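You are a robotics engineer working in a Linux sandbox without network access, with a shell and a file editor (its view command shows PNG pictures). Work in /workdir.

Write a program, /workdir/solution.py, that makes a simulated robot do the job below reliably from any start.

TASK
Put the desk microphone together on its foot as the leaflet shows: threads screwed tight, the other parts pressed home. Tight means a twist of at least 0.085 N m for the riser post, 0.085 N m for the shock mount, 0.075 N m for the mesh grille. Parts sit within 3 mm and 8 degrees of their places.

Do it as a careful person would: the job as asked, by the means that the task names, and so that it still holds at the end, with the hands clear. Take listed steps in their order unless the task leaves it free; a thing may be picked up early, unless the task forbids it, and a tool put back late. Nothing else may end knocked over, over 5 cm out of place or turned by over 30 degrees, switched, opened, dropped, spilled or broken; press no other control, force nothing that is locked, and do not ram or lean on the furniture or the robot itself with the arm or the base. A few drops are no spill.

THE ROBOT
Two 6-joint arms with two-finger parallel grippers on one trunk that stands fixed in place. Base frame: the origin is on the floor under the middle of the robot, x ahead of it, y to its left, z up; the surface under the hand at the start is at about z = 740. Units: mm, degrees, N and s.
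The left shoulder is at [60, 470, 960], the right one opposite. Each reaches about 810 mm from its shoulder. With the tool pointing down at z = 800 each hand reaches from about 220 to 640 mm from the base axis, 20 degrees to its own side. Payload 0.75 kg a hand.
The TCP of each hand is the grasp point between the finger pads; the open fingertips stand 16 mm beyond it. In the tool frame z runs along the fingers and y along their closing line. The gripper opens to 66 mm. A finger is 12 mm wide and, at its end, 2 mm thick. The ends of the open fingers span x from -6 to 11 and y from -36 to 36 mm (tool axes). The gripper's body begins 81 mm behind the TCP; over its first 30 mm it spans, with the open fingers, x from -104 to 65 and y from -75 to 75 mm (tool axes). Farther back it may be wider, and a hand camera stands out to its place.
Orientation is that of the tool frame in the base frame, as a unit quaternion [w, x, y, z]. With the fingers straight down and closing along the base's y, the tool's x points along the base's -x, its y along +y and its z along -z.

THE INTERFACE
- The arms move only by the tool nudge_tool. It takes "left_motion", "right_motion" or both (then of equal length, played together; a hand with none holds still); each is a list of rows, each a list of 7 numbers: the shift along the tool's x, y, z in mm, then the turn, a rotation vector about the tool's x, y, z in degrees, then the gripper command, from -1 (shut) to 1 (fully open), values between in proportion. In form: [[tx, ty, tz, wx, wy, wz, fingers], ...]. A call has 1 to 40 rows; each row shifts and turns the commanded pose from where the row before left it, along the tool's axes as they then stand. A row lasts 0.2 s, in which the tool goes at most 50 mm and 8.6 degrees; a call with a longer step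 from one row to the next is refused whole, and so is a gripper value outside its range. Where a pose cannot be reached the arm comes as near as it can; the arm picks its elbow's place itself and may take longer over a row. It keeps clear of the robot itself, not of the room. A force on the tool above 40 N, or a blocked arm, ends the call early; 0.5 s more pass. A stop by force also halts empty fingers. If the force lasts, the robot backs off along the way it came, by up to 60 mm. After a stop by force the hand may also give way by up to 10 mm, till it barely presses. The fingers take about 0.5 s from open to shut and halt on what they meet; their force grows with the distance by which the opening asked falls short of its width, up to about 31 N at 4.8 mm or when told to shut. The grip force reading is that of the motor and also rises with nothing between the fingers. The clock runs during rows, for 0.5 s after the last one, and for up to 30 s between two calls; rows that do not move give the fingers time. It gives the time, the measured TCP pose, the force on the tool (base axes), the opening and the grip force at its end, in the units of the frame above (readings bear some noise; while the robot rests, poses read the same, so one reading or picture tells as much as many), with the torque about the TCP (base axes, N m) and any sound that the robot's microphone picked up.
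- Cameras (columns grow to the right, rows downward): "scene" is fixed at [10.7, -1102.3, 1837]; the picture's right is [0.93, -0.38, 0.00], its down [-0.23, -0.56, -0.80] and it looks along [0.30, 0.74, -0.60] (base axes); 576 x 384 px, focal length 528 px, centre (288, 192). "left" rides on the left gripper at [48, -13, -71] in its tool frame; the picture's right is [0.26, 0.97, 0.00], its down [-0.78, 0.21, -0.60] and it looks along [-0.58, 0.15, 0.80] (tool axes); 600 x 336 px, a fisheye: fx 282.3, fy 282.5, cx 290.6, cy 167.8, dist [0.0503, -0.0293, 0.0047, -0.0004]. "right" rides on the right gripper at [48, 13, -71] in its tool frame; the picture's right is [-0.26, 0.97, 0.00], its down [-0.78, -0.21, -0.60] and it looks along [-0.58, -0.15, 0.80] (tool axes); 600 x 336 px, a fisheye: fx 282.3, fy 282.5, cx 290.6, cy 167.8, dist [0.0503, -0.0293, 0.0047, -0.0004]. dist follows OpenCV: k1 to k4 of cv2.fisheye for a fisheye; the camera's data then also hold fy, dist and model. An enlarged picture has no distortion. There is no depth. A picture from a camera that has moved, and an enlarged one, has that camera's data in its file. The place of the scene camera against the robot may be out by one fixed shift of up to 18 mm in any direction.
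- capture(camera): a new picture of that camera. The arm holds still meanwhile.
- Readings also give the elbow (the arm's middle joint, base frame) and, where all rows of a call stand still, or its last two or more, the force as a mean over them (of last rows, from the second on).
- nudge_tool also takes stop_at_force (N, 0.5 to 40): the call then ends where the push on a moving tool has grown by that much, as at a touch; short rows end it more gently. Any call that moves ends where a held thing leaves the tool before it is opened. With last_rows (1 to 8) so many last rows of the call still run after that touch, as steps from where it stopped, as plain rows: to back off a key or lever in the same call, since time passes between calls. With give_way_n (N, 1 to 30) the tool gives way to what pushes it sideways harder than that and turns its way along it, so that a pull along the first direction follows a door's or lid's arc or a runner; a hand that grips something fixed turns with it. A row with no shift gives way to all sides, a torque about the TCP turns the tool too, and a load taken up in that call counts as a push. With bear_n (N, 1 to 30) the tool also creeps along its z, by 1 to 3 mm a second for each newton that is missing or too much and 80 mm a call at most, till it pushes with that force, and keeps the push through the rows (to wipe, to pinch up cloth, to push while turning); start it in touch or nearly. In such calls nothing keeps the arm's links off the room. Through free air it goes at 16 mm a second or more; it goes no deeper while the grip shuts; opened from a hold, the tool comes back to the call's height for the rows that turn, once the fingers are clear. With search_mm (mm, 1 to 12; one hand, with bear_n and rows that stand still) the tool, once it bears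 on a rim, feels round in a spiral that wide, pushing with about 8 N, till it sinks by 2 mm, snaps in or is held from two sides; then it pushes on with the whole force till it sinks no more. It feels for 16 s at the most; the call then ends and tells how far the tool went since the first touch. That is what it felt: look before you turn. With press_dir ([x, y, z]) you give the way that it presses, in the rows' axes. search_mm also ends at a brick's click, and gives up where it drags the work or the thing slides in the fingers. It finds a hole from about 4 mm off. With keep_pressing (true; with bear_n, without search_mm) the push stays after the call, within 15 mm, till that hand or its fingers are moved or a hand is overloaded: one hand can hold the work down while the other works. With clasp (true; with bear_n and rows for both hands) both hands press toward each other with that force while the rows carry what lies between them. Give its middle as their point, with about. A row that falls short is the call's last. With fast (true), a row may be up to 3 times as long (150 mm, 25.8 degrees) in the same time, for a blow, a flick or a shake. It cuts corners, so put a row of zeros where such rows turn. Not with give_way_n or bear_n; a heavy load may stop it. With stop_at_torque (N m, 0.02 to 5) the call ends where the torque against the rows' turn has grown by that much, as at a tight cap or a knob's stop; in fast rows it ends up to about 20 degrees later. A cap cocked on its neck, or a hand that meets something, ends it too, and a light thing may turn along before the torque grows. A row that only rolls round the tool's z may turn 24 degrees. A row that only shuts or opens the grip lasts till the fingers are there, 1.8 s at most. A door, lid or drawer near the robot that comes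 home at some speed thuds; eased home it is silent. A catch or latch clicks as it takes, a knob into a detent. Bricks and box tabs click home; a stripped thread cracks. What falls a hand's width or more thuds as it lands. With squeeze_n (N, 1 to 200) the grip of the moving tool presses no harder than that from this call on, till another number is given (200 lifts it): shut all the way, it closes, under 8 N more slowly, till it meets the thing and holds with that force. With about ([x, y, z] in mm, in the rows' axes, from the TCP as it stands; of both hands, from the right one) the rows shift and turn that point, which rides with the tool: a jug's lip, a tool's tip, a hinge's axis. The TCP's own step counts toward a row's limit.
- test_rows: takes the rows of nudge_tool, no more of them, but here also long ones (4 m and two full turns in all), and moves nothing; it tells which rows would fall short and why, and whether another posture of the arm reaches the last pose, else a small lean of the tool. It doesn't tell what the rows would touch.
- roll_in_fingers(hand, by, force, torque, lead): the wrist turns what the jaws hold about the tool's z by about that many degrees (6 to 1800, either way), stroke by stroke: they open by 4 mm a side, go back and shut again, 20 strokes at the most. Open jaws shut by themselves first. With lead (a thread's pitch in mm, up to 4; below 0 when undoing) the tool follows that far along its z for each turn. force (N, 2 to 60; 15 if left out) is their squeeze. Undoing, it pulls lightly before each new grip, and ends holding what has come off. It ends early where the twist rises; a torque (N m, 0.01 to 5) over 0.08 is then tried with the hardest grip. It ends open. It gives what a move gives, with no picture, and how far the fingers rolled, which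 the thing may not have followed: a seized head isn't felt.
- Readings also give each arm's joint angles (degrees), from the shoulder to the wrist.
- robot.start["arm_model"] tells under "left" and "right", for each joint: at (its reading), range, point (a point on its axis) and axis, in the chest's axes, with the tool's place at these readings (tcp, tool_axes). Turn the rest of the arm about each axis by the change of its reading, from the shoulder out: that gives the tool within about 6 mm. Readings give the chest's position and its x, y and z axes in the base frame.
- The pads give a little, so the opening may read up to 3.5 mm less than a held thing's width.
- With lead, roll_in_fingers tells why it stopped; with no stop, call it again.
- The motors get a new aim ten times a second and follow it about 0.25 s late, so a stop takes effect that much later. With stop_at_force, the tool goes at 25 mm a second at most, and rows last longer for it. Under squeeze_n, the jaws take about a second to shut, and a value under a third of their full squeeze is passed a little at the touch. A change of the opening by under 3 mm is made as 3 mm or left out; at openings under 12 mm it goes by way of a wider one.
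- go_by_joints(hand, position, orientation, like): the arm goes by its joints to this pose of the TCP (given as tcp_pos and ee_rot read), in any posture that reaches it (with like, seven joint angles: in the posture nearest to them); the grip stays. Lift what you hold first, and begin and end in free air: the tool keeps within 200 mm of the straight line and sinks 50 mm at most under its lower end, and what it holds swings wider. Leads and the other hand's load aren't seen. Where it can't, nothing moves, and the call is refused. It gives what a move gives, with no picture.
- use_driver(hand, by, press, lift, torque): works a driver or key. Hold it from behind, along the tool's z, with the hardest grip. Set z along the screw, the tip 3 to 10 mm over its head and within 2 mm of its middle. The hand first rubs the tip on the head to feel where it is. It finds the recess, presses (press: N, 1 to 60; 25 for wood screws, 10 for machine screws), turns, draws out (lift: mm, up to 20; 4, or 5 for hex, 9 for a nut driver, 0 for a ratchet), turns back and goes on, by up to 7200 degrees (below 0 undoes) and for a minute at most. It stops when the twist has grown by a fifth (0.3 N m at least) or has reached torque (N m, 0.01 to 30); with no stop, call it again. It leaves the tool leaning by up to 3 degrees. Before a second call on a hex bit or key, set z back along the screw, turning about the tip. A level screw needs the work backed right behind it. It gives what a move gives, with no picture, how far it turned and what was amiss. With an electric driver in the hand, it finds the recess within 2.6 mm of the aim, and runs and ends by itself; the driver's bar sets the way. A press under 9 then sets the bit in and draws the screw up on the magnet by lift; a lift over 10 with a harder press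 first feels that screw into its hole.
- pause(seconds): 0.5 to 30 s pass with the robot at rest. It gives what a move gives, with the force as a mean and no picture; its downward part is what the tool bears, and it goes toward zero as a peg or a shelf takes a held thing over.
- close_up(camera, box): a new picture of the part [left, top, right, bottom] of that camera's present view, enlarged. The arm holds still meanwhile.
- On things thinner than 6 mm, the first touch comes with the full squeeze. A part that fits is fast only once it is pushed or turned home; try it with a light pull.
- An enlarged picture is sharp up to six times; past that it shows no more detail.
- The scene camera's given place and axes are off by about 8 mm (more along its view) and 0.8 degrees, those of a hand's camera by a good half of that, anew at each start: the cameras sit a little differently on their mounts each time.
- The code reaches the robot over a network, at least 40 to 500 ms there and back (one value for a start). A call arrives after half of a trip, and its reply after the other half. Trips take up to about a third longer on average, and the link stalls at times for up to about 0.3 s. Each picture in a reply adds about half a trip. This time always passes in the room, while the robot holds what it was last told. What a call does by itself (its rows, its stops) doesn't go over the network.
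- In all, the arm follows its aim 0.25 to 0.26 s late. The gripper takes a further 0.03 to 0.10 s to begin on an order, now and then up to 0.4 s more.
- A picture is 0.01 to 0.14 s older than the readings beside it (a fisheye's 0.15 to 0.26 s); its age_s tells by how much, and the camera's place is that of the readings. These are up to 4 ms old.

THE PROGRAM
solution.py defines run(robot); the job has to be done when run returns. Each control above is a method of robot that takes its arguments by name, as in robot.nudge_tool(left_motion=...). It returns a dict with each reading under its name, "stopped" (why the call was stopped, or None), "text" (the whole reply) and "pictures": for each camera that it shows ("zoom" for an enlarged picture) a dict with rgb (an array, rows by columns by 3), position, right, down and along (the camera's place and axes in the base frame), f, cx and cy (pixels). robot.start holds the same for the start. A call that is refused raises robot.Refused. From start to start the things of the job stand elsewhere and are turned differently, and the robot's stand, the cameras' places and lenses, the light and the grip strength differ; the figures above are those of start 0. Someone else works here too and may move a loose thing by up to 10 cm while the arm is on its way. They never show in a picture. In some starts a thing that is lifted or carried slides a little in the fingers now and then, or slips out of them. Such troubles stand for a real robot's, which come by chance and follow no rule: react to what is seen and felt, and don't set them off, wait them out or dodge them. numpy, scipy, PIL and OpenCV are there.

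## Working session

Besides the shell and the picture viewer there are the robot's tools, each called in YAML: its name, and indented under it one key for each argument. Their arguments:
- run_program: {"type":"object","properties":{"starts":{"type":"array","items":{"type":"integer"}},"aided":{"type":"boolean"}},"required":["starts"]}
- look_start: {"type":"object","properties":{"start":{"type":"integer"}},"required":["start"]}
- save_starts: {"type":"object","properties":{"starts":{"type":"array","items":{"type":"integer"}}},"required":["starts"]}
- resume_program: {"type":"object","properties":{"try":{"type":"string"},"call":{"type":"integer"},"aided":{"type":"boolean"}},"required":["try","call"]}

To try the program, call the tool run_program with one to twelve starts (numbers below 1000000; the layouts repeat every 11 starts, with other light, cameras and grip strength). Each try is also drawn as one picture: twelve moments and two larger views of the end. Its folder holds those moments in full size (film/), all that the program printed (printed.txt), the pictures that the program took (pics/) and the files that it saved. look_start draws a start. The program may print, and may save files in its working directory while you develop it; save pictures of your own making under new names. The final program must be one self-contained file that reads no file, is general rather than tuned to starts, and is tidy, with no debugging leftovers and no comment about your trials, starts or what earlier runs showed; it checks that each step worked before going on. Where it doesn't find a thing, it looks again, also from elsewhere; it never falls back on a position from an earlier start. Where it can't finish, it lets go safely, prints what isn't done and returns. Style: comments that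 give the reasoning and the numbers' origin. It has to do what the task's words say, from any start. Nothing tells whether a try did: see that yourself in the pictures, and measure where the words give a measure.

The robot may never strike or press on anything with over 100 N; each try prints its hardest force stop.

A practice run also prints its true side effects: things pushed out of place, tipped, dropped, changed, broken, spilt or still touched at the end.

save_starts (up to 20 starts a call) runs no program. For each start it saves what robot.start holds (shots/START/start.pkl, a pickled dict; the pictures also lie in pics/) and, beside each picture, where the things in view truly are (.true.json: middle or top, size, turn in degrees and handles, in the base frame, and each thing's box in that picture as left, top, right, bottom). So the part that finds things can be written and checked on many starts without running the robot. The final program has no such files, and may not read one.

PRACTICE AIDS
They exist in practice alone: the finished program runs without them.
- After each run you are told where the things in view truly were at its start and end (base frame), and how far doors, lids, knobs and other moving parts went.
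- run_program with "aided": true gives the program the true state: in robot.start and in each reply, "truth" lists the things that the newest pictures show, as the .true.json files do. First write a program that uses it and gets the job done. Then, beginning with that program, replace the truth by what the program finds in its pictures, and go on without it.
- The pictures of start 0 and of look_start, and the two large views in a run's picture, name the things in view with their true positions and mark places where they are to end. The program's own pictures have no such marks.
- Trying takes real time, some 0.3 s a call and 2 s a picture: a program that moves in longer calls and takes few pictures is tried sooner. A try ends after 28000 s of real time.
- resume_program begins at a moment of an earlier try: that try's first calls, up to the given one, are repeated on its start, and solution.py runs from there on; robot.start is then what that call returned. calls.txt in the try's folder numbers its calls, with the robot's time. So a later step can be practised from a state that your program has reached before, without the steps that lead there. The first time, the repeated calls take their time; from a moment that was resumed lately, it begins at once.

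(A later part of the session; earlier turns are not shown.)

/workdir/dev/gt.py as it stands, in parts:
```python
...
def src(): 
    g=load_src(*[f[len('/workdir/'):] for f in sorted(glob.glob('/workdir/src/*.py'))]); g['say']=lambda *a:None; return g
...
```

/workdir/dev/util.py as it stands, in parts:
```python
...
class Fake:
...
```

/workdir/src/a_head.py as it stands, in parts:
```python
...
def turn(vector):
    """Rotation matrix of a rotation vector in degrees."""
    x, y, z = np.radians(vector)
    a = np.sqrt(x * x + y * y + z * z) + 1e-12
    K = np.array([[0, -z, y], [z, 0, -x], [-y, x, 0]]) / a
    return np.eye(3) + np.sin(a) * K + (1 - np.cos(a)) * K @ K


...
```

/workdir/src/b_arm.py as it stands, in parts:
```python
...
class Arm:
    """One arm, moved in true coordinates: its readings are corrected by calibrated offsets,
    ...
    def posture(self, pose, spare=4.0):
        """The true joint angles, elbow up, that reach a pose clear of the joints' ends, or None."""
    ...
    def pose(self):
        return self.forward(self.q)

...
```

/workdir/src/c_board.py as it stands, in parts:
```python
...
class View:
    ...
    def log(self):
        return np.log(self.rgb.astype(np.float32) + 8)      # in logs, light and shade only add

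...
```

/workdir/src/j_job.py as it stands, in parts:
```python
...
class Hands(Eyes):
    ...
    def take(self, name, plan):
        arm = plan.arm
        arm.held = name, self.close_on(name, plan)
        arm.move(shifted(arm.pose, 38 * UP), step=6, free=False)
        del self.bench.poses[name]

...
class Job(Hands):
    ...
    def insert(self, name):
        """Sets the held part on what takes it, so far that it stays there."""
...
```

```bash
cd /workdir; cat runs/023_start11/dbg.txt | cut -c1-200
```

```text
  27   8 calibrated left 8 8
  52  16 calibrated right 8 8
  52  16 board [566.63  73.54 748.  ] [(array([-0.64, -0.14,  0.29,  0.79, -0.3 ,  4.12]), array([0.  , 1.48, 0.23])), (array([-0.35, -0.15,  0.24,  2.19, -1.67, -1.09]), array([-0.  , -1.48,  0.35]))
  77  28 found foot 1.21 [526.34  73.01 754.95] [-0. -0.  1.] <525 70 764 y-90 t0>
  77  28 found foam 1.09 [ 475.5  -174.97  775.42] [-0.03 -0.01  1.  ] <473 -178 778 y180 t0>
  77  28 found filter 1.18 [645.71 -73.34 764.56] [ 0.01 -1.   -0.01] <643 -48 765 y0 t90>
  77  28 found mount 1.03 [455.29 347.65 764.04] [0.05 0.85 0.52] <455 341 761 y71 t57>
  77  28 found body 1.11 [644.18 240.44 766.03] [ 0.77 -0.64  0.  ] <642 237 767 y-129 t90>
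  77  28 found capsule 0.99 [457.08 193.35 766.  ] [-0.02  0.    1.  ] <456 190 763 y-116 t0>
  77  28 found grille 0.94 [480.89 -56.8  767.05] [-0.91  0.42  0.01] <477 -60 768 y-115 t90>
  77  28 found riser 0.65 [ 426.55 -118.23  753.21] [0.98 0.04 0.22] <427 -121 755 y-179 t77>
  82  30 study foot 2 1.07 0.57 [527.27  73.47 747.42] [-0.01 -0.    1.  ] -180 <525 70 764 y-90 t0>
  82  30 take foot left [ 44.01  59.95  45.97  -0.38  73.87 -45.82] 1.1 [0, 50, 24]
  84  31   confirm foot 0.49 [ 0.35 -0.31  0.7 ] [-0.02 -0.    1.  ]
  87  31   at [ 2.33  0.75 -0.12] [-2.5  2.8  2.6]
  88  31   width 13.6
  90  31   slid 42 [-3.34 -1.32  0.55] [ 0.39 -0.5   0.9  -0.1  -0.71  1.3 ] [ 13.6 -14.4  -5.1] 13.8
  97  33 study foot 2 1.21 0.58 [304.14   1.9  740.13] [ 0. -0.  1.] -77 <301 0 756 y12 t0>
  97  33 STATE begin_riser 97
 102  35 study riser 2 0.64 0.53 [ 404.5  -115.18  749.12] [0.97 0.04 0.23] 155 <427 -117 755 y122 t76>
 102  35 take riser right [41.7  60.27 50.32  5.09 84.77 40.71] 0.8 [ 0.  0. 27.]
 104  36   confirm riser 0.44 [ 0.3  -0.23 -0.97] [0.97 0.04 0.23]
 109  36   at [-0.58 -1.45 -2.68] [2.7 1.5 3.2]
 110  36   width 18.6
 113  37   in hand riser [0.72, 0.32, 0.39, 0.6, 0.64, 0.69] [2.66 0.27 8.34] [-0.89 -0.01 -0.46] was [2.58 0.   8.49] [-0.88  0.   -0.47] 18.6
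 116  37 put riser [   0.09   59.08   72.11   43.25   97.24 -145.06] [-0.38  0.57 -0.64] [-11.6  -1.1   5.9]
 122  39 study riser 2 0.81 0.41 [ 455.63 -329.79  740.38] [-0.  0.  1.] 89 <452 -333 766 y-64 t0>
 122  39 take riser right [ 19.79  32.25 102.52  -0.22  45.25   0.58] 0.0 [ 0.  0. 27.]
 124  40   confirm riser 0.35 [ 0.15  0.19 -0.66] [0. 0. 1.]
 127  40   at [-0.99  1.07 -0.39] [1.1 0.9 3.1]
 128  40   width 18.9
 131  41   in hand riser [0.68, 0.16, 0.31, 0.26, 0.24, 0.36] [3.46 0.19 3.72] [ 0.   -0.01 -1.  ] was [3.88 0.   3.9 ] [-0.01  0.   -1.  ] 18.9
 136  43   confirm foot 0.41 [-0.54 -0.45 -0.23] [ 0. -0.  1.]
 140  43   hover 18.0 [-0.2  -0.56  0.44] [62.85 46.79 66.06 -0.38 67.14  2.35]
 142  43   hover 14 [ 0.29 -0.08  0.71] [62.74 47.24 66.07 -0.05 66.92  2.7 ]
 142  43 STATE hover_riser 142
 143  43   down [-0.04  0.66  4.1 ] F [-3.3 -5.2  6.9] Tz -0.02 w 18.9 <301 0 789 y-23 t0> <301 0 756 y12 t0>
 147  44   confirm riser 0.71 [-0.65  0.35 -0.26] [-0.  0.  1.]
 149  44   width 18.9
 152  44   stroke 270 False 2.6 [ 0.04 -0.3   3.19] F [-0.4 -1.8  2.9] Tz -0.02 w 18.9 <301 0 788 y68 t0> <301 0 756 y12 t0>
 156  45   confirm riser 0.72 [-0.79  1.2  -0.2 ] [-0.  0.  1.]
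 160  45   width 18.9
 163  45   stroke 539 False 2.7 [-0.73 -0.29  2.22] F [-1.1 -4.8  4.7] Tz -0.07 w 18.9 <301 0 786 y157 t0> <301 0 756 y12 t0>
 167  46   confirm riser 0.71 [-0.26  0.86 -0.49] [-0.  0.  1.]
 171  46   width 18.9
 174  46   stroke 809 False 2.3 [-0.6  -0.24  0.82] F [ -5.  -11.9   0.5] Tz -0.12 w 18.9 <301 0 785 y-114 t0> <301 0 756 y12 t0>
 178  47   confirm riser 0.67 [-0.72  1.17 -0.21] [-0.  0.  1.]
 181  47   width 19.0
 184  47   stroke 1078 False 3.3 [-0.43  0.29 -0.21] F [ -5.7 -12.9   0. ] Tz -0.17 w 19.0 <301 1 784 y-23 t0> <301 1 756 y12 t0>
 188  48   confirm riser 0.72 [-0.84  1.26 -0.34] [0. 0. 1.]
 192  48   width 19.0
 195  48   stroke 1094 True 3.2 [-0.76  1.78 -0.27] F [2.1 2.3 2.8] Tz 0.17 w 18.9 <301 1 784 y-34 t0> <301 1 756 y12 t0> stopped in row 3 (right hand): the torque grew by the amount asked; the comman
 200  48   twist 0.252 0.0 <301 1 784 y-36 t0>
 206  50 check riser 0.62 [-0.07  0.37  0.4 ] 0.2 foot [302.92   3.45 739.87] <301 1 784 y-36 t0> <301 1 756 y12 t0>
 206  50 STATE begin_mount 206
 211  52 study mount 2 1.19 0.8 [454.1  327.76 749.85] [0.04 0.84 0.54] -74 <455 341 761 y71 t57>
 211  52 take mount left [  -7.34   43.72  104.61   63.35   67.41 -145.21] 2.5 [ 0.  0. 32.]
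 213  53   confirm mount 0.83 [-0.13 -0.11  0.36] [0.04 0.84 0.55]
 215  53   at [ 1.49 -0.37  0.54] [-1.7  0.2  4.2]
 216  53   width 55.8
 219  54   in hand mount [0.83, 0.33, 0.32, 0.51, 0.41, 0.42] [ 2.37 -0.59  3.39] [-0.01 -0.   -1.  ] was [2.3  0.   2.93] [-0.01 -0.   -1.  ] 55.8
 224  56   confirm foot 0.73 [ 0.31 -0.5   0.13] [ 0. -0.  1.]
 226  56   hover 16.0 [-0.56  0.24 -0.51] [62.38 41.48 67.17  0.17 70.43  2.65]
 227  56   hover 15 [-0.37  0.16 -0.79] [62.4  41.5  67.29  0.16 70.29  2.66]
 227  56 STATE hover_mount 227
 228  56   down [ 0.59 -2.68  6.4 ] F [ 1.1 -0.7  8.1] Tz 0.03 w 55.5 <301 -1 824 y109 t6> <301 1 756 y12 t0>
 232  57   confirm mount 0.77 [-0.65  2.52 -1.26] [-0.    0.01  1.  ]
 235  57   width 56.6
 238  57   stroke 270 False 2.8 [1.16 0.33 4.28] F [0.  0.  1.8] Tz -0.03 w 56.2 <300 1 821 y-157 t0> <300 1 756 y12 t0>
 242  58   confirm mount 0.78 [-0.84  0.1  -0.46] [-0.01  0.    1.  ]
 247  58   width 55.8
 250  58   stroke 539 False 2.2 [0.17 0.87 2.93] F [0.2 4.  0. ] Tz -0.06 w 55.7 <300 1 820 y-65 t0> <300 1 756 y12 t0>
 254  59   confirm mount 0.78 [-0.31 -0.44 -0.43] [-0.  0.  1.]
 256  59   width 55.7
 259  59   stroke 809 False 3.7 [0.68 0.37 1.35] F [ 0.8 -0.4  0.6] Tz -0.03 w 55.4 <300 1 819 y26 t0> <301 1 756 y12 t0>
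 263  60   confirm mount 0.78 [-0.67 -0.01  0.04] [-0.01  0.    1.  ]
 265  60   width 55.5
 268  60   stroke 1078 False 4.0 [0.24 0.59 0.48] F [ 1.6 -4.1  3.4] Tz -0.16 w 55.4 <301 1 817 y117 t0> <301 1 756 y12 t0>
 272  61   confirm mount 0.77 [-0.5  -0.15 -0.25] [0. 0. 1.]
 275  61   width 55.4
 278  61   stroke 1082 True 3.5 [-0.25  0.26  0.13] F [-0.5  1.4  2.5] Tz 0.21 w 55.4 <301 1 817 y113 t0> <301 1 756 y12 t0> stopped in row 3 (left hand): the torque grew by the amount asked; the comm
 283  61   twist 0.42 -1.59 <301 1 817 y106 t0>
 289  63 check mount 0.78 [-0.17  0.07  0.09] 0.1 foot [303.37   2.4  740.32] <301 1 817 y106 t0> <301 1 756 y11 t0>
 289  63 STATE begin_body 289
 293  65 study body 2 1.14 0.7 [616.04 262.92 766.36] [ 0.78 -0.63 -0.  ] 51 <642 237 767 y-129 t90>
 293  65 take body left [ 21.26  59.03  51.54   2.77  49.16 -19.99] 0.6 [ 0.  0. 45.]
 295  66   confirm body 0.69 [-0.27  0.15  0.07] [ 0.78 -0.63  0.  ]
 305  66   at [ 7.41 -5.25  3.22] [-15.7   5.9   5.9]
 306  66   width 36.0
 309  67   in hand body [0.74, 0.7, 0.45, 0.7, 0.51, 0.71] [-5.76 -0.62  3.56] [-0.95 -0.01  0.3 ] was [-5.71  0.    3.46] [-0.95 -0.    0.32] 35.8
 312  67 put body [  12.57   25.65  122.35   32.99   32.6  -104.82] [ 1.64 -0.44  0.64] [-5.8  1.4  4.6]
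 318  69 study body 2 1.05 0.68 [393.05 374.87 758.11] [-0.01 -1.    0.01] 162 <392 337 759 y180 t90>
 318  69 take body left [ 36.08  34.53 107.31 -27.69  57.01 -34.68] 0.5 [ 0.  0. 45.]
 320  70   confirm body 0.76 [-0.18  0.12 -0.29] [-0.   -1.    0.01]
 324  70   at [1.28 0.13 0.3 ] [ 1.5 -2.6  3.7]
 325  70   width 36.8
 328  71   in hand body [0.89, 0.44, 0.37, 0.38, 0.34, 0.86] [ 3.82 -0.41  3.66] [-0.88 -0.   -0.47] was [3.09 0.   3.21] [-0.88  0.   -0.47] 36.8
 340  71 put body [   3.22   50.4    88.44   37.6    95.29 -152.02] [ 7.88 -0.89  0.18] [-8.2  2.3  8.8]
 346  73 study body 2 1.23 0.74 [387.03 330.06 740.05] [0. 0. 1.] 96 <387 327 775 y47 t0>
 346  73 take body left [ 23.26  21.53 118.17   0.28  40.33  -0.77] 0.0 [ 0.  0. 45.]
 348  74   confirm body 0.69 [ 0.03 -0.15 -0.22] [-0.  0.  1.]
 352  74   at [-0.42 -0.31  0.77] [ 1.8 -1.   4.1]
 353  74   width 37.1
 356  75   in hand body [0.86, 0.4, 0.53, 0.5, 0.48, 0.22] [ 3.79 -0.51  2.83] [ 0. -0. -1.] was [3.18 0.   2.86] [ 0.01 -0.   -1.  ] 37.1
 361  77   confirm foot 0.65 [ 0.1  -0.13  0.  ] [0. 0. 1.]
 367  77   hover 24.5 [ 0.55 -0.18  1.48] [62.57 40.36 61.94 -0.08 77.94  2.55]
 368  77   hover 18 [-0.27  0.31 -0.95] [62.34 40.71 62.11  0.29 77.37  2.94]
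 368  77 STATE hover_body 368
 369  77   down [0.03 0.24 7.15] F [-0.2 -0.8  2.6] Tz 0.00 w 37.1 <301 0 858 y11 t0> <301 1 756 y11 t0>
 370  77   press 4 [-0.59  0.83 -0.21] F [ 1.5  -3.45  7.62] Tz -0.04 w 37.1 <301 1 851 y11 t0> <301 1 756 y11 t0>
 371  77   press 4 [-0.18  0.15 -0.33] F [ 3.13 -6.56 14.5 ] Tz 0.03 w 37.1 <301 0 850 y11 t0> <301 1 756 y11 t0>
 372  77   press 10 [ 0.13  0.07 -0.25] F [ 2.67 -6.19 17.7 ] Tz 0.03 w 37.1 <301 0 850 y11 t0> <301 1 756 y11 t0>
 373  77   press 16 [-0.34  0.18 -1.25] F [ 2.12 -5.4  19.87] Tz 0.04 w 37.1 <301 1 849 y11 t0> <301 1 756 y11 t0> heard: snap
 374  77   press 22 [-0.41  0.01 -1.25] F [-4.32  6.95 18.97] Tz 0.01 w 37.1 <301 0 849 y11 t0> <301 1 756 y11 t0>
 381  79 check body 0.72 [-0.06  0.11 -0.78] 0.1 foot [303.9    1.93 739.66] <301 1 849 y11 t0> <301 1 756 y11 t0>
 381  79 STATE begin_capsule 381
 385  81 study capsule 2 1.11 0.73 [457.18 192.95 747.73] [-0.    0.01  1.  ] 101 <456 190 763 y-116 t0>
 385  81 take capsule left [ 34.97  41.34  84.31   0.41  53.98 -14.06] 0.0 [ 0.  0. 20.]
 387  82   confirm capsule 0.8 [ 0.13 -0.1   0.12] [0.   0.01 1.  ]
 389  82   at [-0.04  0.2   0.75] [ 1.3 -0.8  2.7]
 390  82   width 24.5
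 393  83   in hand capsule [0.92, 0.42, 0.16, 0.73, 0.79, 0.92] [ 3.51 -0.46  2.04] [ 0.01  0.   -1.  ] was [2.19 0.   2.06] [-0.  0. -1.] 24.5
 398  85   confirm foot 0.67 [ 0.01 -0.04  0.56] [-0.    0.01  1.  ]
 401  85   hover 14.0 [0.3  0.26 1.19] [62.56 39.82 58.29 -0.11 82.71  2.57]
 401  85 STATE hover_capsule 401
 402  85   down [-0.01 -0.09  4.52] F [ 1.3 -1.6  9.7] Tz 0.04 w 24.5 <301 0 896 y-127 t1> <301 1 756 y11 t0>
 403  85   press 4 [0.1  0.09 2.91] F [ 3.02 -4.93 15.22] Tz -0.00 w 24.5 <301 0 894 y-127 t1> <301 1 756 y11 t0>
 404  85   press 10 [0.14 0.12 2.8 ] F [ 1.04 -1.74 16.29] Tz -0.06 w 24.5 <301 0 894 y-128 t1> <301 1 756 y11 t0>
 405  85   press 16 [ 0.05 -0.03  2.78] F [-2.13  4.68 17.83] Tz -0.02 w 24.5 <301 0 894 y-128 t1> <301 0 756 y11 t0>
 406  85   press 22 [-0.02  0.05  2.69] F [ 1.72 -2.23 24.2 ] Tz -0.09 w 24.5 <301 0 894 y-128 t1> <301 0 756 y11 t0>
 413  87 check capsule 0.67 [ 0.27 -0.48  3.89] 5.9 foot [304.     1.79 739.64] <302 -1 895 y-128 t8> <301 0 756 y11 t0>
 413  87 TROUBLE the capsule is not home
 418  89 study foot 2 1.17 0.59 [303.71   2.33 740.11] [-0.  0.  1.] -148 <301 0 756 y11 t0>
 419  89 take foot right [  49.77   41.41  100.31   67.99   46.54 -125.47] 3.0 [0, 50, 24]
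 421  90   confirm foot 0.28 [-0.48  0.66  0.21] [-0.  0.  1.]
 424  90   at [-6.51  7.63 -1.61] [ -5.2 -22.3  14.9]
 425  90   width 0.0
 425  90 TROUBLE the fingers shut to 0.0 mm on the foot
 433  92 study foot 2 1.14 0.67 [308.93   8.7  740.14] [-0.  0.  1.] -77 <306 7 756 y12 t0>
 433  92 STATE begin_capsule 433
 434  92 take capsule right [60.91 48.22 44.62  3.5  91.8  30.45] 0.2 [ 0.  0. 20.]
 436  93   confirm capsule 0.52 [-1.81 -2.62  0.08] [0.09 0.03 0.99]
 438  93   at [-1.03 -0.95 -2.3 ] [10.2 17.1  0.4]
 439  93   width 25.3
 440  93   press 4 [-0.4  -1.01  2.16] F [ 4.99  9.02 13.13] Tz 0.01 w 24.5 <307 7 894 y-125 t5> <306 7 756 y12 t0>
 441  93   press 10 [-0.39 -0.99  1.66] F [ 2.49  4.58 15.2 ] Tz 0.05 w 24.5 <307 7 894 y-125 t5> <306 7 756 y12 t0>
 442  93   press 16 [-0.42 -1.1  -1.54] F [ 3.93  6.8  17.74] Tz 0.07 w 24.5 <307 7 891 y-125 t4> <306 7 756 y12 t0> heard: snap
 443  93   press 16 [-0.3  -0.89 -1.55] F [ 4.62  7.66 21.18] Tz 0.00 w 24.5 <307 7 891 y-125 t4> <306 7 756 y12 t0>
 444  93   press 22 [-0.31 -0.93 -1.6 ] F [ -6.38 -11.95  16.22] Tz 0.10 w 24.5 <307 7 891 y-125 t4> <306 7 756 y12 t0>
 451  95 check capsule 0.73 [-0.13 -0.08 -0.33] 3.4 foot [308.17   9.81 739.79] <307 7 891 y-125 t4> <306 7 756 y12 t0>
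 451  95 STATE begin_grille 451
 455  97   not there grille 0.51 <546 -8 770 y106 t101>
 461 100   searched grille 160 0.86 [527.58 -15.9  772.46] <546 -8 770 y106 t101>
 465 102 study grille 2 1.12 0.52 [527.17 -17.9  773.54] [ 0.82  0.54 -0.19] 70 <546 -8 770 y106 t101>
 465 102 take grille right [44.95 63.06 45.49 -6.11 42.49 16.03] 0.5 [ 0.  0. 25.]
 467 103   confirm grille 0.45 [ 0.63  0.33 -0.12] [ 0.82  0.54 -0.18]
 470 103   at [-0.77 -0.22 -0.55] [-13.6 -12.8   2.5]
 471 103   width 38.7
 474 104   in hand grille [0.68, 0.31, 0.28, 0.45, 0.38, 0.48] [4.08 0.3  2.55] [-0.78  0.    0.63] was [4.36 0.   3.88] [-0.76 -0.    0.65] 38.7
 477 104 put grille [ 36.91  38.5  104.01 -49.53  55.39 132.53] [ 0.36 -0.46 -0.69] [-6.3 -4.5  7.1]
 483 106 study grille 2 0.83 0.43 [ 466.69 -341.54  757.27] [-0.51  0.86  0.08] 8 <455 -330 760 y30 t90>
 483 106 take grille right [ 34.12  36.37 103.04 -36.63  49.92 -60.44] 0.6 [ 0.  0. 25.]
 485 107   confirm grille 0.39 [-0.13  0.26 -0.45] [-0.5   0.86  0.08]
 489 107   at [2.13 1.34 1.69] [-6.4 -3.6  3.6]
 490 107   width 37.6
 493 108   in hand grille [0.4, 0.44, 0.37, 0.43, 0.36, 0.44] [3.46 0.09 2.27] [-0.71 -0.   -0.7 ] was [3.51 0.   2.02] [-0.85  0.   -0.53] 37.6
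 497 108 put grille [ 37.18  44.98  90.55 -42.21  74.06 139.21] [-2.61  0.92 -8.57] [-12.   -7.3  19.7]
 503 110 study grille 2 1.17 0.58 [ 466.14 -312.9   790.25] [-0.24 -0.06 -0.97] -77 <456 -318 765 y152 t166>
 503 110 take grille right [ 33.38  30.37 114.55 -52.25  32.75 -87.95] 1.6 [ 0.  0. 25.]
 505 111   confirm grille 0.5 [-0.02  0.04 -0.54] [-0.24 -0.06 -0.97]
 508 111   at [1.42 0.46 1.88] [-5.6 -3.7  2.6]
 509 111   width 38.2
 513 112   in hand grille [0.67, 0.26, 0.26, 0.51, 0.37, 0.48] [5.01 0.1  2.76] [-0.63 -0.    0.78] was [4.71 0.   2.49] [-0.64 -0.    0.77] 38.2
 516 112 put grille [ 39.33  47.8   91.34 -47.38  74.43 141.54] [-0.12 -0.38  0.25] [-7.5 -5.3  7.6]
 522 114 study grille 2 0.84 0.41 [ 464.09 -344.12  756.24] [-0.37  0.93  0.07] -132 <454 -331 760 y-164 t90>
 522 114 take grille right [ 33.82  38.6   98.86 -33.43  55.17 -56.01] 0.6 [ 0.  0. 25.]
 524 115   confirm grille 0.4 [-0.24 -0.   -0.51] [-0.36  0.93  0.08]
 526 115   at [-0.6   0.33 -0.28] [2.3 2.6 3.8]
 527 115   width 36.5
 530 116   in hand grille [0.45, 0.44, 0.33, 0.45, 0.33, 0.44] [2.47 0.27 6.99] [-0.83  0.   -0.56] was [2.53 0.   2.69] [-0.84 -0.   -0.53] 36.5
 533 116 put grille [   3.43   58.07   68.33   35.53   98.64 -145.95] [-1.9  -0.14 -7.97] [-15.5  -3.1  17. ]
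 539 118 study grille 2 1.1 0.59 [ 452.2  -338.58  790.34] [ 0.25  0.01 -0.97] -88 <455 -341 765 y-37 t166>
 539 118 take grille right [15.53 47.56 77.13  6.04 80.5  10.8 ] 0.2 [ 0.  0. 25.]
 541 119   confirm grille 0.6 [ 0.1   0.15 -0.75] [ 0.25  0.03 -0.97]
 544 119   at [-2.05 -0.87 -1.02] [3.  0.  2.9]
 545 119   width 38.4
 548 120   in hand grille [0.71, 0.26, 0.32, 0.47, 0.38, 0.34] [ 3.75 -0.11  4.24] [-0.65  0.01  0.76] was [4.32 0.   4.37] [-0.65 -0.    0.76] 38.4
 552 120 put grille [  -0.74   44.18   98.36   52.72   66.82 -139.84] [-0.51 -0.25 -0.48] [-5.2 -1.3  5.9]
 554 120 TROUBLE the grille can't be brought to lie well
 561 122 study foot 2 1.13 0.58 [308.82   9.13 740.21] [-0.  0.  1.] -161 <306 7 756 y12 t0>
 562 122 take foot right [  53.01   39.68  104.36   80.48   36.63 -124.98] 3.1 [0, 50, 24]
 564 123   confirm foot 0.3 [-0.19  0.7   0.12] [-0.    0.01  1.  ]
 567 123   at [-7.12  5.8  -1.49] [ -5.6 -21.3  11.9]
 568 123   width 0.0
 568 123 TROUBLE the fingers shut to 0.0 mm on the foot
 576 125 study foot 2 1.13 0.54 [315.12  16.9  739.97] [-0.  0.  1.] -120 <313 15 756 y14 t0>
 577 125 take foot right [  46.67   53.32   73.96   46.03   72.71 -125.89] 2.9 [0, 50, 24]
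 579 126   confirm foot 0.32 [-0.51  0.97  0.63] [-0.01  0.    1.  ]
 581 126   at [-9.52  4.02 -1.51] [ 7.3 -4.2  5.4]
 582 126   width 0.0
 582 126 TROUBLE the fingers shut to 0.0 mm on the foot
 590 128 study foot 2 1.18 0.65 [315.85  18.27 740.17] [0. 0. 1.] -86 <313 17 756 y15 t0>
 591 128 take foot right [ 51.29  36.71 101.16  47.53  27.51  97.03] 1.7 [0, 50, 24]
 593 129   confirm foot 0.37 [-1.05  0.76 -0.09] [0. 0. 1.]
 595 129 TROUBLE the right arm was stopped: stopped in row 6 (right hand): the force on the tool passed its limit at 40 N (the readings are from after the stop); the commanded pose is now the measured
 602 131 study foot 2 1.14 0.57 [318.2   25.15 740.34] [0. 0. 1.] -73 <315 24 756 y18 t0>
 603 131 take foot right [48.82 41.18 91.6  42.56 38.77 89.73] 1.7 [0, 50, 24]
 605 132   confirm foot 0.45 [-0.58  0.38 -0.28] [ 0.01 -0.01  1.  ]
 607 132   at [-0.19  0.67  0.41] [-4.6 -8.3  2.9]
 608 132   width 20.6
 609 132   slid 5 [-2.31  0.7   0.82] [ 0.21 -0.19  0.24  0.32 -0.   -0.57] [10.9 13.2 -9.5] 20.5
 616 134 study foot 2 1.12 0.58 [302.73   0.44 739.76] [0. 0. 1.] -76 <301 -2 756 y14 t0>
 616 134 STATE begin_grille 616
 620 136 study grille 2 0.85 0.46 [ 456.51 -345.32  760.28] [-0.28  0.96 -0.02] 25 <448 -333 760 y15 t90>
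 620 136 take grille right [ 38.41  42.01  97.39 -42.42  62.74 -39.59] 1.4 [ 0.  0. 25.]
 622 137   confirm grille 0.48 [ 0.12  0.67 -0.48] [-0.27  0.96 -0.02]
 624 137   at [ 0.29 -0.1  -0.38] [1.2 2.7 3.2]
 625 137   width 38.4
 628 138   in hand grille [0.49, 0.4, 0.44, 0.48, 0.38, 0.5] [ 1.94 -0.05  5.08] [-0.64  0.   -0.77] was [2.3  0.   3.13] [-0.79  0.   -0.62] 38.4
 636 138 put grille [   3.79   40.37   96.22   38.16   68.24 -138.66] [-1.51 -0.22 -8.27] [-2.6 -6.7 25.2]
 642 140 study grille 2 1.16 0.37 [ 443.02 -336.63  739.57] [-0.02 -0.02  1.  ] 96 <439 -340 766 y-27 t0>
 642 140 take grille right [ 19.23  29.88 108.04   1.14  40.47 -37.76] 0.1 [ 0.  0. 25.]
 644 141   confirm grille 0.4 [-0.33  0.08 -0.07] [-0.02 -0.02  1.  ]
 648 141   at [ 1.06 -0.37  0.43] [1.4 0.1 3.1]
 649 141   width 38.6
 652 142   in hand grille [0.56, 0.35, 0.63, 0.54, 0.38, 0.47] [-2.23  0.01  4.45] [ 0.04 -0.   -1.  ] was [2.55 0.   2.8 ] [ 0.  0. -1.] 38.6
 657 144   confirm foot 0.56 [ 0.01  0.09 -0.36] [0. 0. 1.]
 662 144   hover 33.0 [ 0.2  -0.46 -1.31] [62.98 39.86 52.47 -0.39 90.11  3.24]
 671 144   hover 12 [0.47 0.39 3.15] [62.69 40.56 56.1   0.23 86.15  2.76]
 671 144 STATE hover_grille 671
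 672 144   down [0.53 0.26 3.62] F [ 4.6  8.9 13.9] Tz 0.06 w 38.2 <298 -6 910 y-21 t2> <301 -2 756 y14 t0> stops so far: 1, the hardest at 40 N
 676 145   confirm grille 0.55 [-0.17 -1.92 -0.76] [-0.01  0.    1.  ]
 678 145   width 38.7
 681 145   stroke 270 False 2.6 [ 0.65 -1.3   3.76] F [-1.2 -2.2  0.7] Tz -0.02 w 38.4 <304 -7 910 y66 t8> <301 -2 756 y14 t0> stops so far: 1, the hardest at 40 N
 685 146   confirm grille 0.39 [-0.04 -0.26 -0.19] [-0. -0.  1.]
 689 146   width 38.7
 692 146   stroke 539 False 2.7 [0.36 0.05 4.98] F [-0.4 -1.1  1.4] Tz 0.01 w 38.6 <301 -2 907 y156 t1> <301 -2 756 y14 t0> stops so far: 1, the hardest at 40 N
 696 147   confirm grille 0.62 [-0.   -0.32 -0.7 ] [ 0. -0.  1.]
 700 147   width 38.6
 703 147   stroke 809 False 3.0 [-0.05 -0.17  4.12] F [ -5.8 -12.   -0.1] Tz -0.06 w 38.2 <301 -2 905 y-116 t0> <301 -2 756 y14 t0> stops so far: 1, the hardest at 40 N
 707 148   confirm grille 0.64 [ 0.3  -0.41 -1.06] [0. 0. 1.]
 712 148   width 38.1
 715 148   stroke 1078 False 2.4 [-0.01  0.19  2.67] F [-5.  -9.7  0.8] Tz -0.04 w 38.1 <301 -1 904 y-27 t0> <301 -2 756 y14 t0> stops so far: 1, the hardest at 40 N
 719 149   confirm grille 0.6 [ 0.35 -0.78 -0.57] [-0.    0.01  1.  ]
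 724 149   width 38.1
 727 149   stroke 1348 False 2.3 [-0.02  0.32  1.64] F [-4.1 -8.4  1.5] Tz -0.07 w 38.1 <301 -1 903 y62 t0> <301 -2 756 y14 t0> stops so far: 1, the hardest at 40 N
 731 150   confirm grille 0.59 [ 0.37 -0.38 -0.38] [-0.  0.  1.]
 736 150   width 38.1
 739 150   stroke 1606 True 2.3 [-0.88  0.08  0.19] F [3.6 8.6 6.3] Tz 0.15 w 38.1 <300 -1 903 y164 t0> <300 -1 756 y13 t0> stops so far: 1, the hardest at 40 N stopped in row 33 (right hand): the tor
 744 150   twist 0.311 1.26 <300 -1 903 y153 t0>
 750 152 check grille 0.65 [-0.19 -0.14 -0.03] 0.2 foot [301.92   1.28 739.7 ] <300 -1 903 y153 t0> <300 -1 756 y13 t0>
 750 152 STATE begin_foam 750
 754 154 study foam 2 0.99 0.55 [ 476.01 -174.95  748.24] [0. 0. 1.] 93 <473 -178 778 y179 t0>
 754 154 take foam right [35.48 44.75 74.74 -0.02 60.68  2.18] 0.0 [ 0.  0. 32.]
 756 155   confirm foam 0.54 [-0.16 -0.01  0.31] [0. 0. 1.]
 760 155   at [-1.32  1.18 -1.05] [2.4 0.7 3.4]
 761 155   width 35.5
 761 155 TROUBLE the fingers shut to 35.5 mm on the foam
 769 157 study foot 2 1.13 0.65 [303.21   0.44 740.1 ] [-0.  0.  1.] -77 <300 -1 756 y13 t0>
 769 157 STATE begin_foam 769
 774 159 study foam 2 0.99 0.55 [ 477.01 -176.17  748.11] [0. 0. 1.] 77 <474 -179 778 y179 t0>
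 774 159 take foam right [35.13 44.68 74.9   0.04 60.53 27.69] 0.0 [ 0.  0. 32.]
 776 160   confirm foam 0.56 [-0.08  0.13  0.55] [0. 0. 1.]
 780 160   at [-1.71  0.64 -2.58] [2.2 2.2 3. ]
 781 160   width 43.0
 784 161   in hand foam [0.17, 0.13, 0.14, 0.14, 0.15, 0.07] [4.59 0.11 5.68] [ 0.01 -0.   -1.  ] was [4.42 0.   4.73] [-0.01 -0.   -1.  ] 31.4
 784 161 TROUBLE the foam doesn't lie in the fingers as it should
 788 162   in hand foam [0.1, 0.03, 0.06, 0.06, 0.04, 0.04] [ 4.75 -0.01  5.38] [ 0.02 -0.   -1.  ] was [4.42 0.   4.73] [-0.01 -0.   -1.  ] 30.6
 788 162 TROUBLE the foam doesn't lie in the fingers as it should
 792 163   in hand foam [0.1, 0.03, 0.06, 0.06, 0.04, 0.04] [ 4.69 -0.02  5.43] [ 0.02  0.   -1.  ] was [4.42 0.   4.73] [-0.01 -0.   -1.  ] 30.6
 792 163 TROUBLE the foam doesn't lie in the fingers as it should
 796 164   in hand foam [0.09, 0.05, 0.1, 0.06, 0.04, 0.04] [-1.76  0.1   5.  ] [-0.03  0.   -1.  ] was [4.42 0.   4.73] [-0.01 -0.   -1.  ] 30.6
 796 164 TROUBLE the foam doesn't lie in the fingers as it should
 800 165   in hand foam [0.08, 0.04, 0.09, 0.06, 0.04, 0.04] [-2.06  0.08  4.74] [-0.04  0.   -1.  ] was [4.42 0.   4.73] [-0.01 -0.   -1.  ] 30.4
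 800 165 TROUBLE the foam doesn't lie in the fingers as it should
 804 166   in hand foam [0.09, 0.03, 0.09, 0.06, 0.04, 0.04] [4.71 0.   5.51] [ 0.02 -0.   -1.  ] was [4.42 0.   4.73] [-0.01 -0.   -1.  ] 30.4
 804 166 TROUBLE the foam doesn't lie in the fingers as it should
Traceback (most recent call last):
  File "solution.py", line 1881, in harness
    try: f(ROBOT)
         ~^^^^^^^
  File "solution.py", line 1887, in main
    job=Job(robot); job.set_up(); job.assemble(); print('done')
                                  ~~~~~~~~~~~~^^
  File "solution.py", line 1811, in assemble
    self.recover()
    ~~~~~~~~~~~~^^
  File "solution.py", line 1609, in recover
    return self.put(places)
           ~~~~~~~~^^^^^^^^
  File "solution.py", line 1549, in put
    goal = self.bring_over(poses, 35)
  File "solution.py", line 1544, in bring_over
    self.look_in_hand(self.hold.point)
    ~~~~~~~~~~~~~~~~~^^^^^^^^^^^^^^^^^
  File "solution.py", line 1479, in look_in_hand
    raise Trouble(f"the {name} doesn't lie in the fingers as it should")
<run_path>.Trouble: the foam doesn't lie in the fingers as it should
 804 166 END robot 2017 s, real 2924 s, cpu 145 s
```

```bash
cd /workdir; cat > dev/t6.py <<'E'
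import sys; sys.path.insert(0,'/workdir/dev')
from gt import *
G=src(); globals().update({k:v for k,v in G.items() if not k.startswith('__')})
d,side,i0,i1=sys.argv[1],sys.argv[2],int(sys.argv[3]),int(sys.argv[4])
r=Fake(d); a=Arm(r,side); aim=None
for i,(n,kw,rep) in enumerate(r.L[:i1+1]):
    if n=='go_by_joints' and kw['hand']==side:
        w,x,y,z=kw['orientation']; aim=(np.array(kw['position']),Rotation.from_quat([x,y,z,w]).as_matrix())
    elif n=='nudge_tool' and side+'_motion' in kw and aim is not None:
        for row in kw[side+'_motion']: aim=(aim[0]+aim[1]@row[:3],aim[1]@turn(row[3:6]))
    else: continue
    if i>=i0:
        a.take(rep); print(i,n[:5],'aim-q',a.posture(aim,0)-a.q,'dp',aim[0]-a.pose[0],'F',rep[side+'_force'],rep.get(side+'_mean force'),rep[side+'_finger_force'],rep.get('heard'))
E
python3 dev/t6.py runs/023_start11 left 399 407; python3 dev/t6.py runs/023_start11 right 438 445; python3 - <<'E'
import pickle
L=pickle.load(open('/workdir/runs/023_start11/log.pkl','rb'))
print([k for k in L[373][2]]); 
for s in (11,14,20,21):
    L=pickle.load(open(f'/workdir/runs/023_start{s}/log.pkl','rb'))
    print(s,[(i,l) for i,x in enumerate(L) for l in x[2].get('text','').split('\n') if 'heard' in l])
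E
grep -h -v -E "width|  at |confirm|STATE|hover|found|take |stroke" runs/023_start14/dbg.txt | cut -c1-170 | sed -n 4,48p
```

```text
399 nudge aim-q [-0.07 -0.5  -0.72 -0.    0.22 -0.38] dp [ 1.64 -1.77  8.49] F [-6.4, 11.5, -2.1] [-6.64, 12.69, -2.39] 33.0 None
400 nudge aim-q [ 0.17 -0.52  0.22  0.09 -0.41 -0.18] dp [-1.31 -1.59  3.82] F [1.1, -1.3, 4.3] None 32.9 None
401 nudge aim-q [ 0.16 -0.53 -0.21  0.04  0.01 -0.25] dp [-0.91 -1.81  6.17] F [2.3, -2.3, 2.3] None 33.4 None
402 nudge aim-q [ 0.08 -0.19 -0.02  0.26 -0.39 -0.07] dp [-0.77 -2.11  1.91] F [1.3, -1.6, 9.7] None 33.0 None
403 nudge aim-q [ 0.21  0.1   0.08  0.01 -0.42  0.18] dp [-1.34 -1.71 -1.18] F [3.4, -4.1, 15.1] [3.02, -4.93, 15.22] 33.1 None
404 nudge aim-q [ 0.12  0.51  0.41  0.19 -0.58 -0.25] dp [-1.8  -0.43 -6.74] F [1.7, -3.3, 17.7] [1.04, -1.74, 16.29] 33.1 None
405 nudge aim-q [ 0.17  1.12  0.41  0.03 -0.4  -0.07] dp [ -2.3    0.82 -12.36] F [-1.8, 5.1, 17.8] [-2.13, 4.68, 17.83] 32.8 None
406 nudge aim-q [ 0.17  1.59  0.64  0.08 -0.53 -0.2 ] dp [ -2.96   1.86 -17.82] F [2.0, -2.4, 24.5] [1.72, -2.23, 24.2] 32.7 None
407 go_by aim-q [ 0.01 -1.48 -0.46 -0.   -0.06  0.  ] dp [ 1.48 -3.1  16.26] F [-2.2, 2.6, -0.9] None 33.0 None
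438 nudge aim-q [ 0.16 -3.    0.61 -0.07 -0.51 -0.53] dp [-0.26  2.05 25.29] F [10.2, 17.1, 0.4] None 0.0 None
439 nudge aim-q [ 0.13 -2.92  0.52  0.03 -0.47 -0.26] dp [-0.35  2.25 24.98] F [7.2, 10.8, 0.9] [7.11, 12.31, 0.43] 33.3 None
440 nudge aim-q [ 0.06 -0.28  0.42 -0.17 -0.46 -0.16] dp [0.07 0.15 0.5 ] F [4.6, 8.3, 12.8] [4.99, 9.02, 13.13] 32.4 None
441 nudge aim-q [ 0.15  0.37  0.39 -0.3  -0.57  0.01] dp [-0.36  0.18 -5.52] F [3.5, 4.7, 15.4] [2.49, 4.58, 15.2] 33.2 None
442 nudge aim-q [ 0.12  0.74  0.32 -0.26 -0.35 -0.12] dp [-0.61 -0.76 -8.54] F [4.4, 7.0, 18.7] [3.93, 6.8, 17.74] 33.0 snap
443 nudge aim-q [ 0.1   0.96  0.53 -0.24 -0.58 -0.29] dp [ -0.74  -1.04 -11.72] F [4.1, 6.6, 20.6] [4.62, 7.66, 21.18] 33.0 None
444 nudge aim-q [ 0.05  1.45  0.75 -0.16 -0.75 -0.32] dp [ -0.99  -1.98 -17.4 ] F [-7.1, -12.6, 15.5] [-6.38, -11.95, 16.22] 33.0 None
445 go_by aim-q [-0.04 -1.63 -0.38  0.04 -0.08 -0.02] dp [ 1.68  2.6  17.43] F [4.5, 10.0, 3.7] None 33.8 None
['stopped', 'text', 'time_s', 'left_tcp_pos', 'left_ee_rot', 'left_force', 'left_mean force', 'left_ft_torque', 'left_gripper_width', 'left_finger_force', 'left_joint angles', 'left_elbow', 'right_tcp_pos', 'right_ee_rot', 'right_force', 'right_mean force', 'right_ft_torque', 'right_gripper_width', 'right_finger_force', 'right_joint angles', 'right_elbow', "left joints allow a turn about the tool's z of", 'chest position', 'chest axes', 'heard', 'truth', 'pictures']
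11 [(373, 'heard: snap'), (442, 'heard: snap')]
14 []
20 []
21 [(504, 'heard: snap')]
  82  30 study foot 2 1.15 0.55 [420.43 118.95 747.39] [0.01 0.01 1.  ] 99 <426 118 764 y-172 t0>
  86  32 study grille 2 1.12 0.58 [318.32  42.44 758.1 ] [ 0.43 -0.9   0.01] 28 <334 19 760 y-156 t90>
  95  34   in hand grille [0.57, 0.38, 0.28, 0.52, 0.32, 0.46] [ 3.08 -0.44  3.08] [-0.83  0.01 -0.55] was [2.16 0.   3.11] [-0.85  0.   -0.53] 37.8
 100  34 put grille [  29.16   56.76   73.31   38.92   93.59 -144.45] [-0.9  -0.84 -0.58] [-6.7 -3.6  6. ]
 111  35   slid 50 [-3.15 -3.14  1.33] [ 0.51  0.11 -0.49 -0.26  0.18 -0.33] [-4.1 21.1 -0.2] 13.7
 118  37 study foot 2 1.17 0.6 [304.21   4.53 740.06] [ 0.01 -0.01  1.  ] -74 <310 4 756 y15 t0>
 122  39 study riser 2 0.78 0.52 [479.4  345.55 757.47] [ 1.   -0.01 -0.01] 70 <512 343 758 y-91 t90>
 130  41   in hand riser [0.59, 0.17, 0.29, 0.5, 0.37, 0.48] [ 3.35 -0.18  7.65] [-1.    0.01  0.01] was [3.26 0.   7.49] [-1.  0.  0.] 18.9
 133  41 put riser [ 45.05  32.78 105.35  -0.03  42.08  -0.52] [ 1.36 -1.58  1.55] [-0.2  1.   3.9]
 139  43 study riser 2 0.79 0.5 [329.83 200.95 749.7 ] [ 0.69 -0.72  0.  ] 46 <354 182 750 y-136 t90>
 148  44 TROUBLE the left arm was stopped: stopped in row 8 (left hand): the held thing left the tool; the commanded pose is now the measured one
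 155  46 study foot 2 1.16 0.53 [304.89   3.81 739.29] [ 0.01 -0.01  1.  ] -74 <310 4 756 y15 t0>
 159  48 study riser 2 0.68 0.4 [337.22 142.45 750.84] [-0.67  0.74 -0.03] -144 <325 163 750 y43 t90>
 169  50   in hand riser [0.38, 0.35, 0.25, 0.28, 0.27, 0.27] [ 3.78 -0.2  12.21] [ 0.76  0.   -0.65] was [ 3.36  0.   12.79] [ 0.79 -0.   -0.62] 18.9
 172  50 put riser [49.85 53.17 76.24 -8.   99.96 -8.  ] [-0.26 -0.52 -0.42] [-6.4  6.8  6.5]
 178  52 study riser 2 0.86 0.59 [305.63 224.13 791.53] [-0.  0. -1.] -88 <312 225 766 y75 t180>
 183  54 study foot 2 1.17 0.68 [304.96   4.18 739.72] [0.01 0.01 1.  ] -74 <310 4 756 y15 t0>
 187  56 study riser 2 0.85 0.5 [306.34 224.88 791.14] [ 0.    0.01 -1.  ] -92 <312 225 766 y75 t180>
 197  58   in hand riser [0.55, 0.18, 0.11, 0.42, 0.53, 0.46] [ 3.49 -0.57 12.22] [ 0.8  -0.01  0.6 ] was [ 3.73  0.   11.77] [0.77 0.   0.64] 18.9
 200  58 put riser [ 38.43  46.89  86.18 -36.67  68.5  -45.35] [ 0.55 -0.14  0.83] [-9.1 -5.6  5. ]
 206  60 study riser 2 0.62 0.37 [ 458.84 -274.73  749.72] [ 0.25 -0.97  0.  ] -166 <465 -301 750 y14 t90>
 214  62   in hand riser [0.65, 0.24, 0.23, 0.47, 0.57, 0.6] [ 3.76 -0.75 10.03] [-0.86 -0.   -0.52] was [2.92 0.   9.99] [-0.84 -0.   -0.54] 18.9
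 218  62 put riser [ 37.45  58.12  70.78 -35.95  99.58 147.81] [-0.92 -0.33  0.16] [-10.2  -8.1   5.6]
 224  64 study riser 2 0.84 0.4 [ 440.65 -330.57  740.11] [0.01 0.   1.  ] 99 <441 -332 766 y-78 t0>
 234  66   in hand riser [0.66, 0.28, 0.27, 0.19, 0.25, 0.21] [ 1.82 -0.36  2.54] [ 0.02  0.   -1.  ] was [1.96 0.   3.16] [ 0. -0. -1.] 18.9
 245  68   down [0.18 1.04 4.64] F [ -7.1 -14.9   5.8] Tz -0.02 w 18.9 <309 4 789 y-25 t0> <309 4 756 y15 t0>
 316  74   twist 0.208 0.91 <304 -1 784 y66 t0>
 322  76 check riser 0.3 [-2.23 -2.02 -0.16] 1.3 foot [303.4    0.51 738.36] <304 -1 784 y66 t0> <304 -1 756 y16 t0>
 322  76 TROUBLE the riser is not home
 328  78 study foot 2 1.17 0.67 [298.37  -1.32 739.57] [ 0.02 -0.01  1.  ] -73 <304 -1 756 y16 t0>
 349  80   twist 0.166 -0.75 <304 -1 784 y66 t0>
 355  82 check riser 0.45 [1.   1.06 0.44] 2.5 foot [299.08  -1.99 739.73] <304 -1 784 y66 t0> <304 -1 756 y16 t0>
 359  84 study mount 2 1.23 0.6 [390.44 321.38 748.17] [ 0.   -0.03  1.  ] 104 <397 320 767 y151 t0>
 369  86   in hand mount [0.81, 0.3, 0.29, 0.49, 0.4, 0.59] [ 2.29 -0.34  4.34] [ 0.03 -0.   -1.  ] was [2.49 0.   4.01] [ 0.01  0.   -1.  ] 55.2
 391  88   down [-0.16 -0.44  4.73] F [ 2.  -1.4 10.3] Tz -0.01 w 55.0 <304 -1 822 y166 t0> <304 -1 756 y16 t0>
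 447  93   twist 0.503 -1.99 <301 0 817 y-58 t0>
 453  95 check mount 0.68 [-0.71  2.    1.65] 0.3 foot [296.15  -1.21 738.94] <301 0 817 y-58 t0> <301 0 756 y0 t0>
 453  95 TROUBLE the mount is not home
 459  97 study foot 2 1.11 0.42 [297.24  -0.77 739.69] [0.01 0.01 1.  ] 47 <301 0 756 y0 t0>
 469  98 TROUBLE the fingers shut to 0.0 mm on the foot
 477 100 study foot 2 1.06 0.41 [297.51  -0.98 739.83] [0.02 0.01 1.  ] 50 <301 0 756 y0 t0>
 484 101 TROUBLE the fingers shut to 0.0 mm on the foot
 492 103 study foot 2 1.05 0.56 [297.21  -0.64 740.11] [0. 0. 1.] 121 <301 0 756 y0 t0>
 492 103 TROUBLE there is no way to slide the foot
 497 105 study foot 2 1.1 0.35 [296.79  -1.41 739.97] [-0.  0.  1.] -90 <301 0 756 y0 t0>
```

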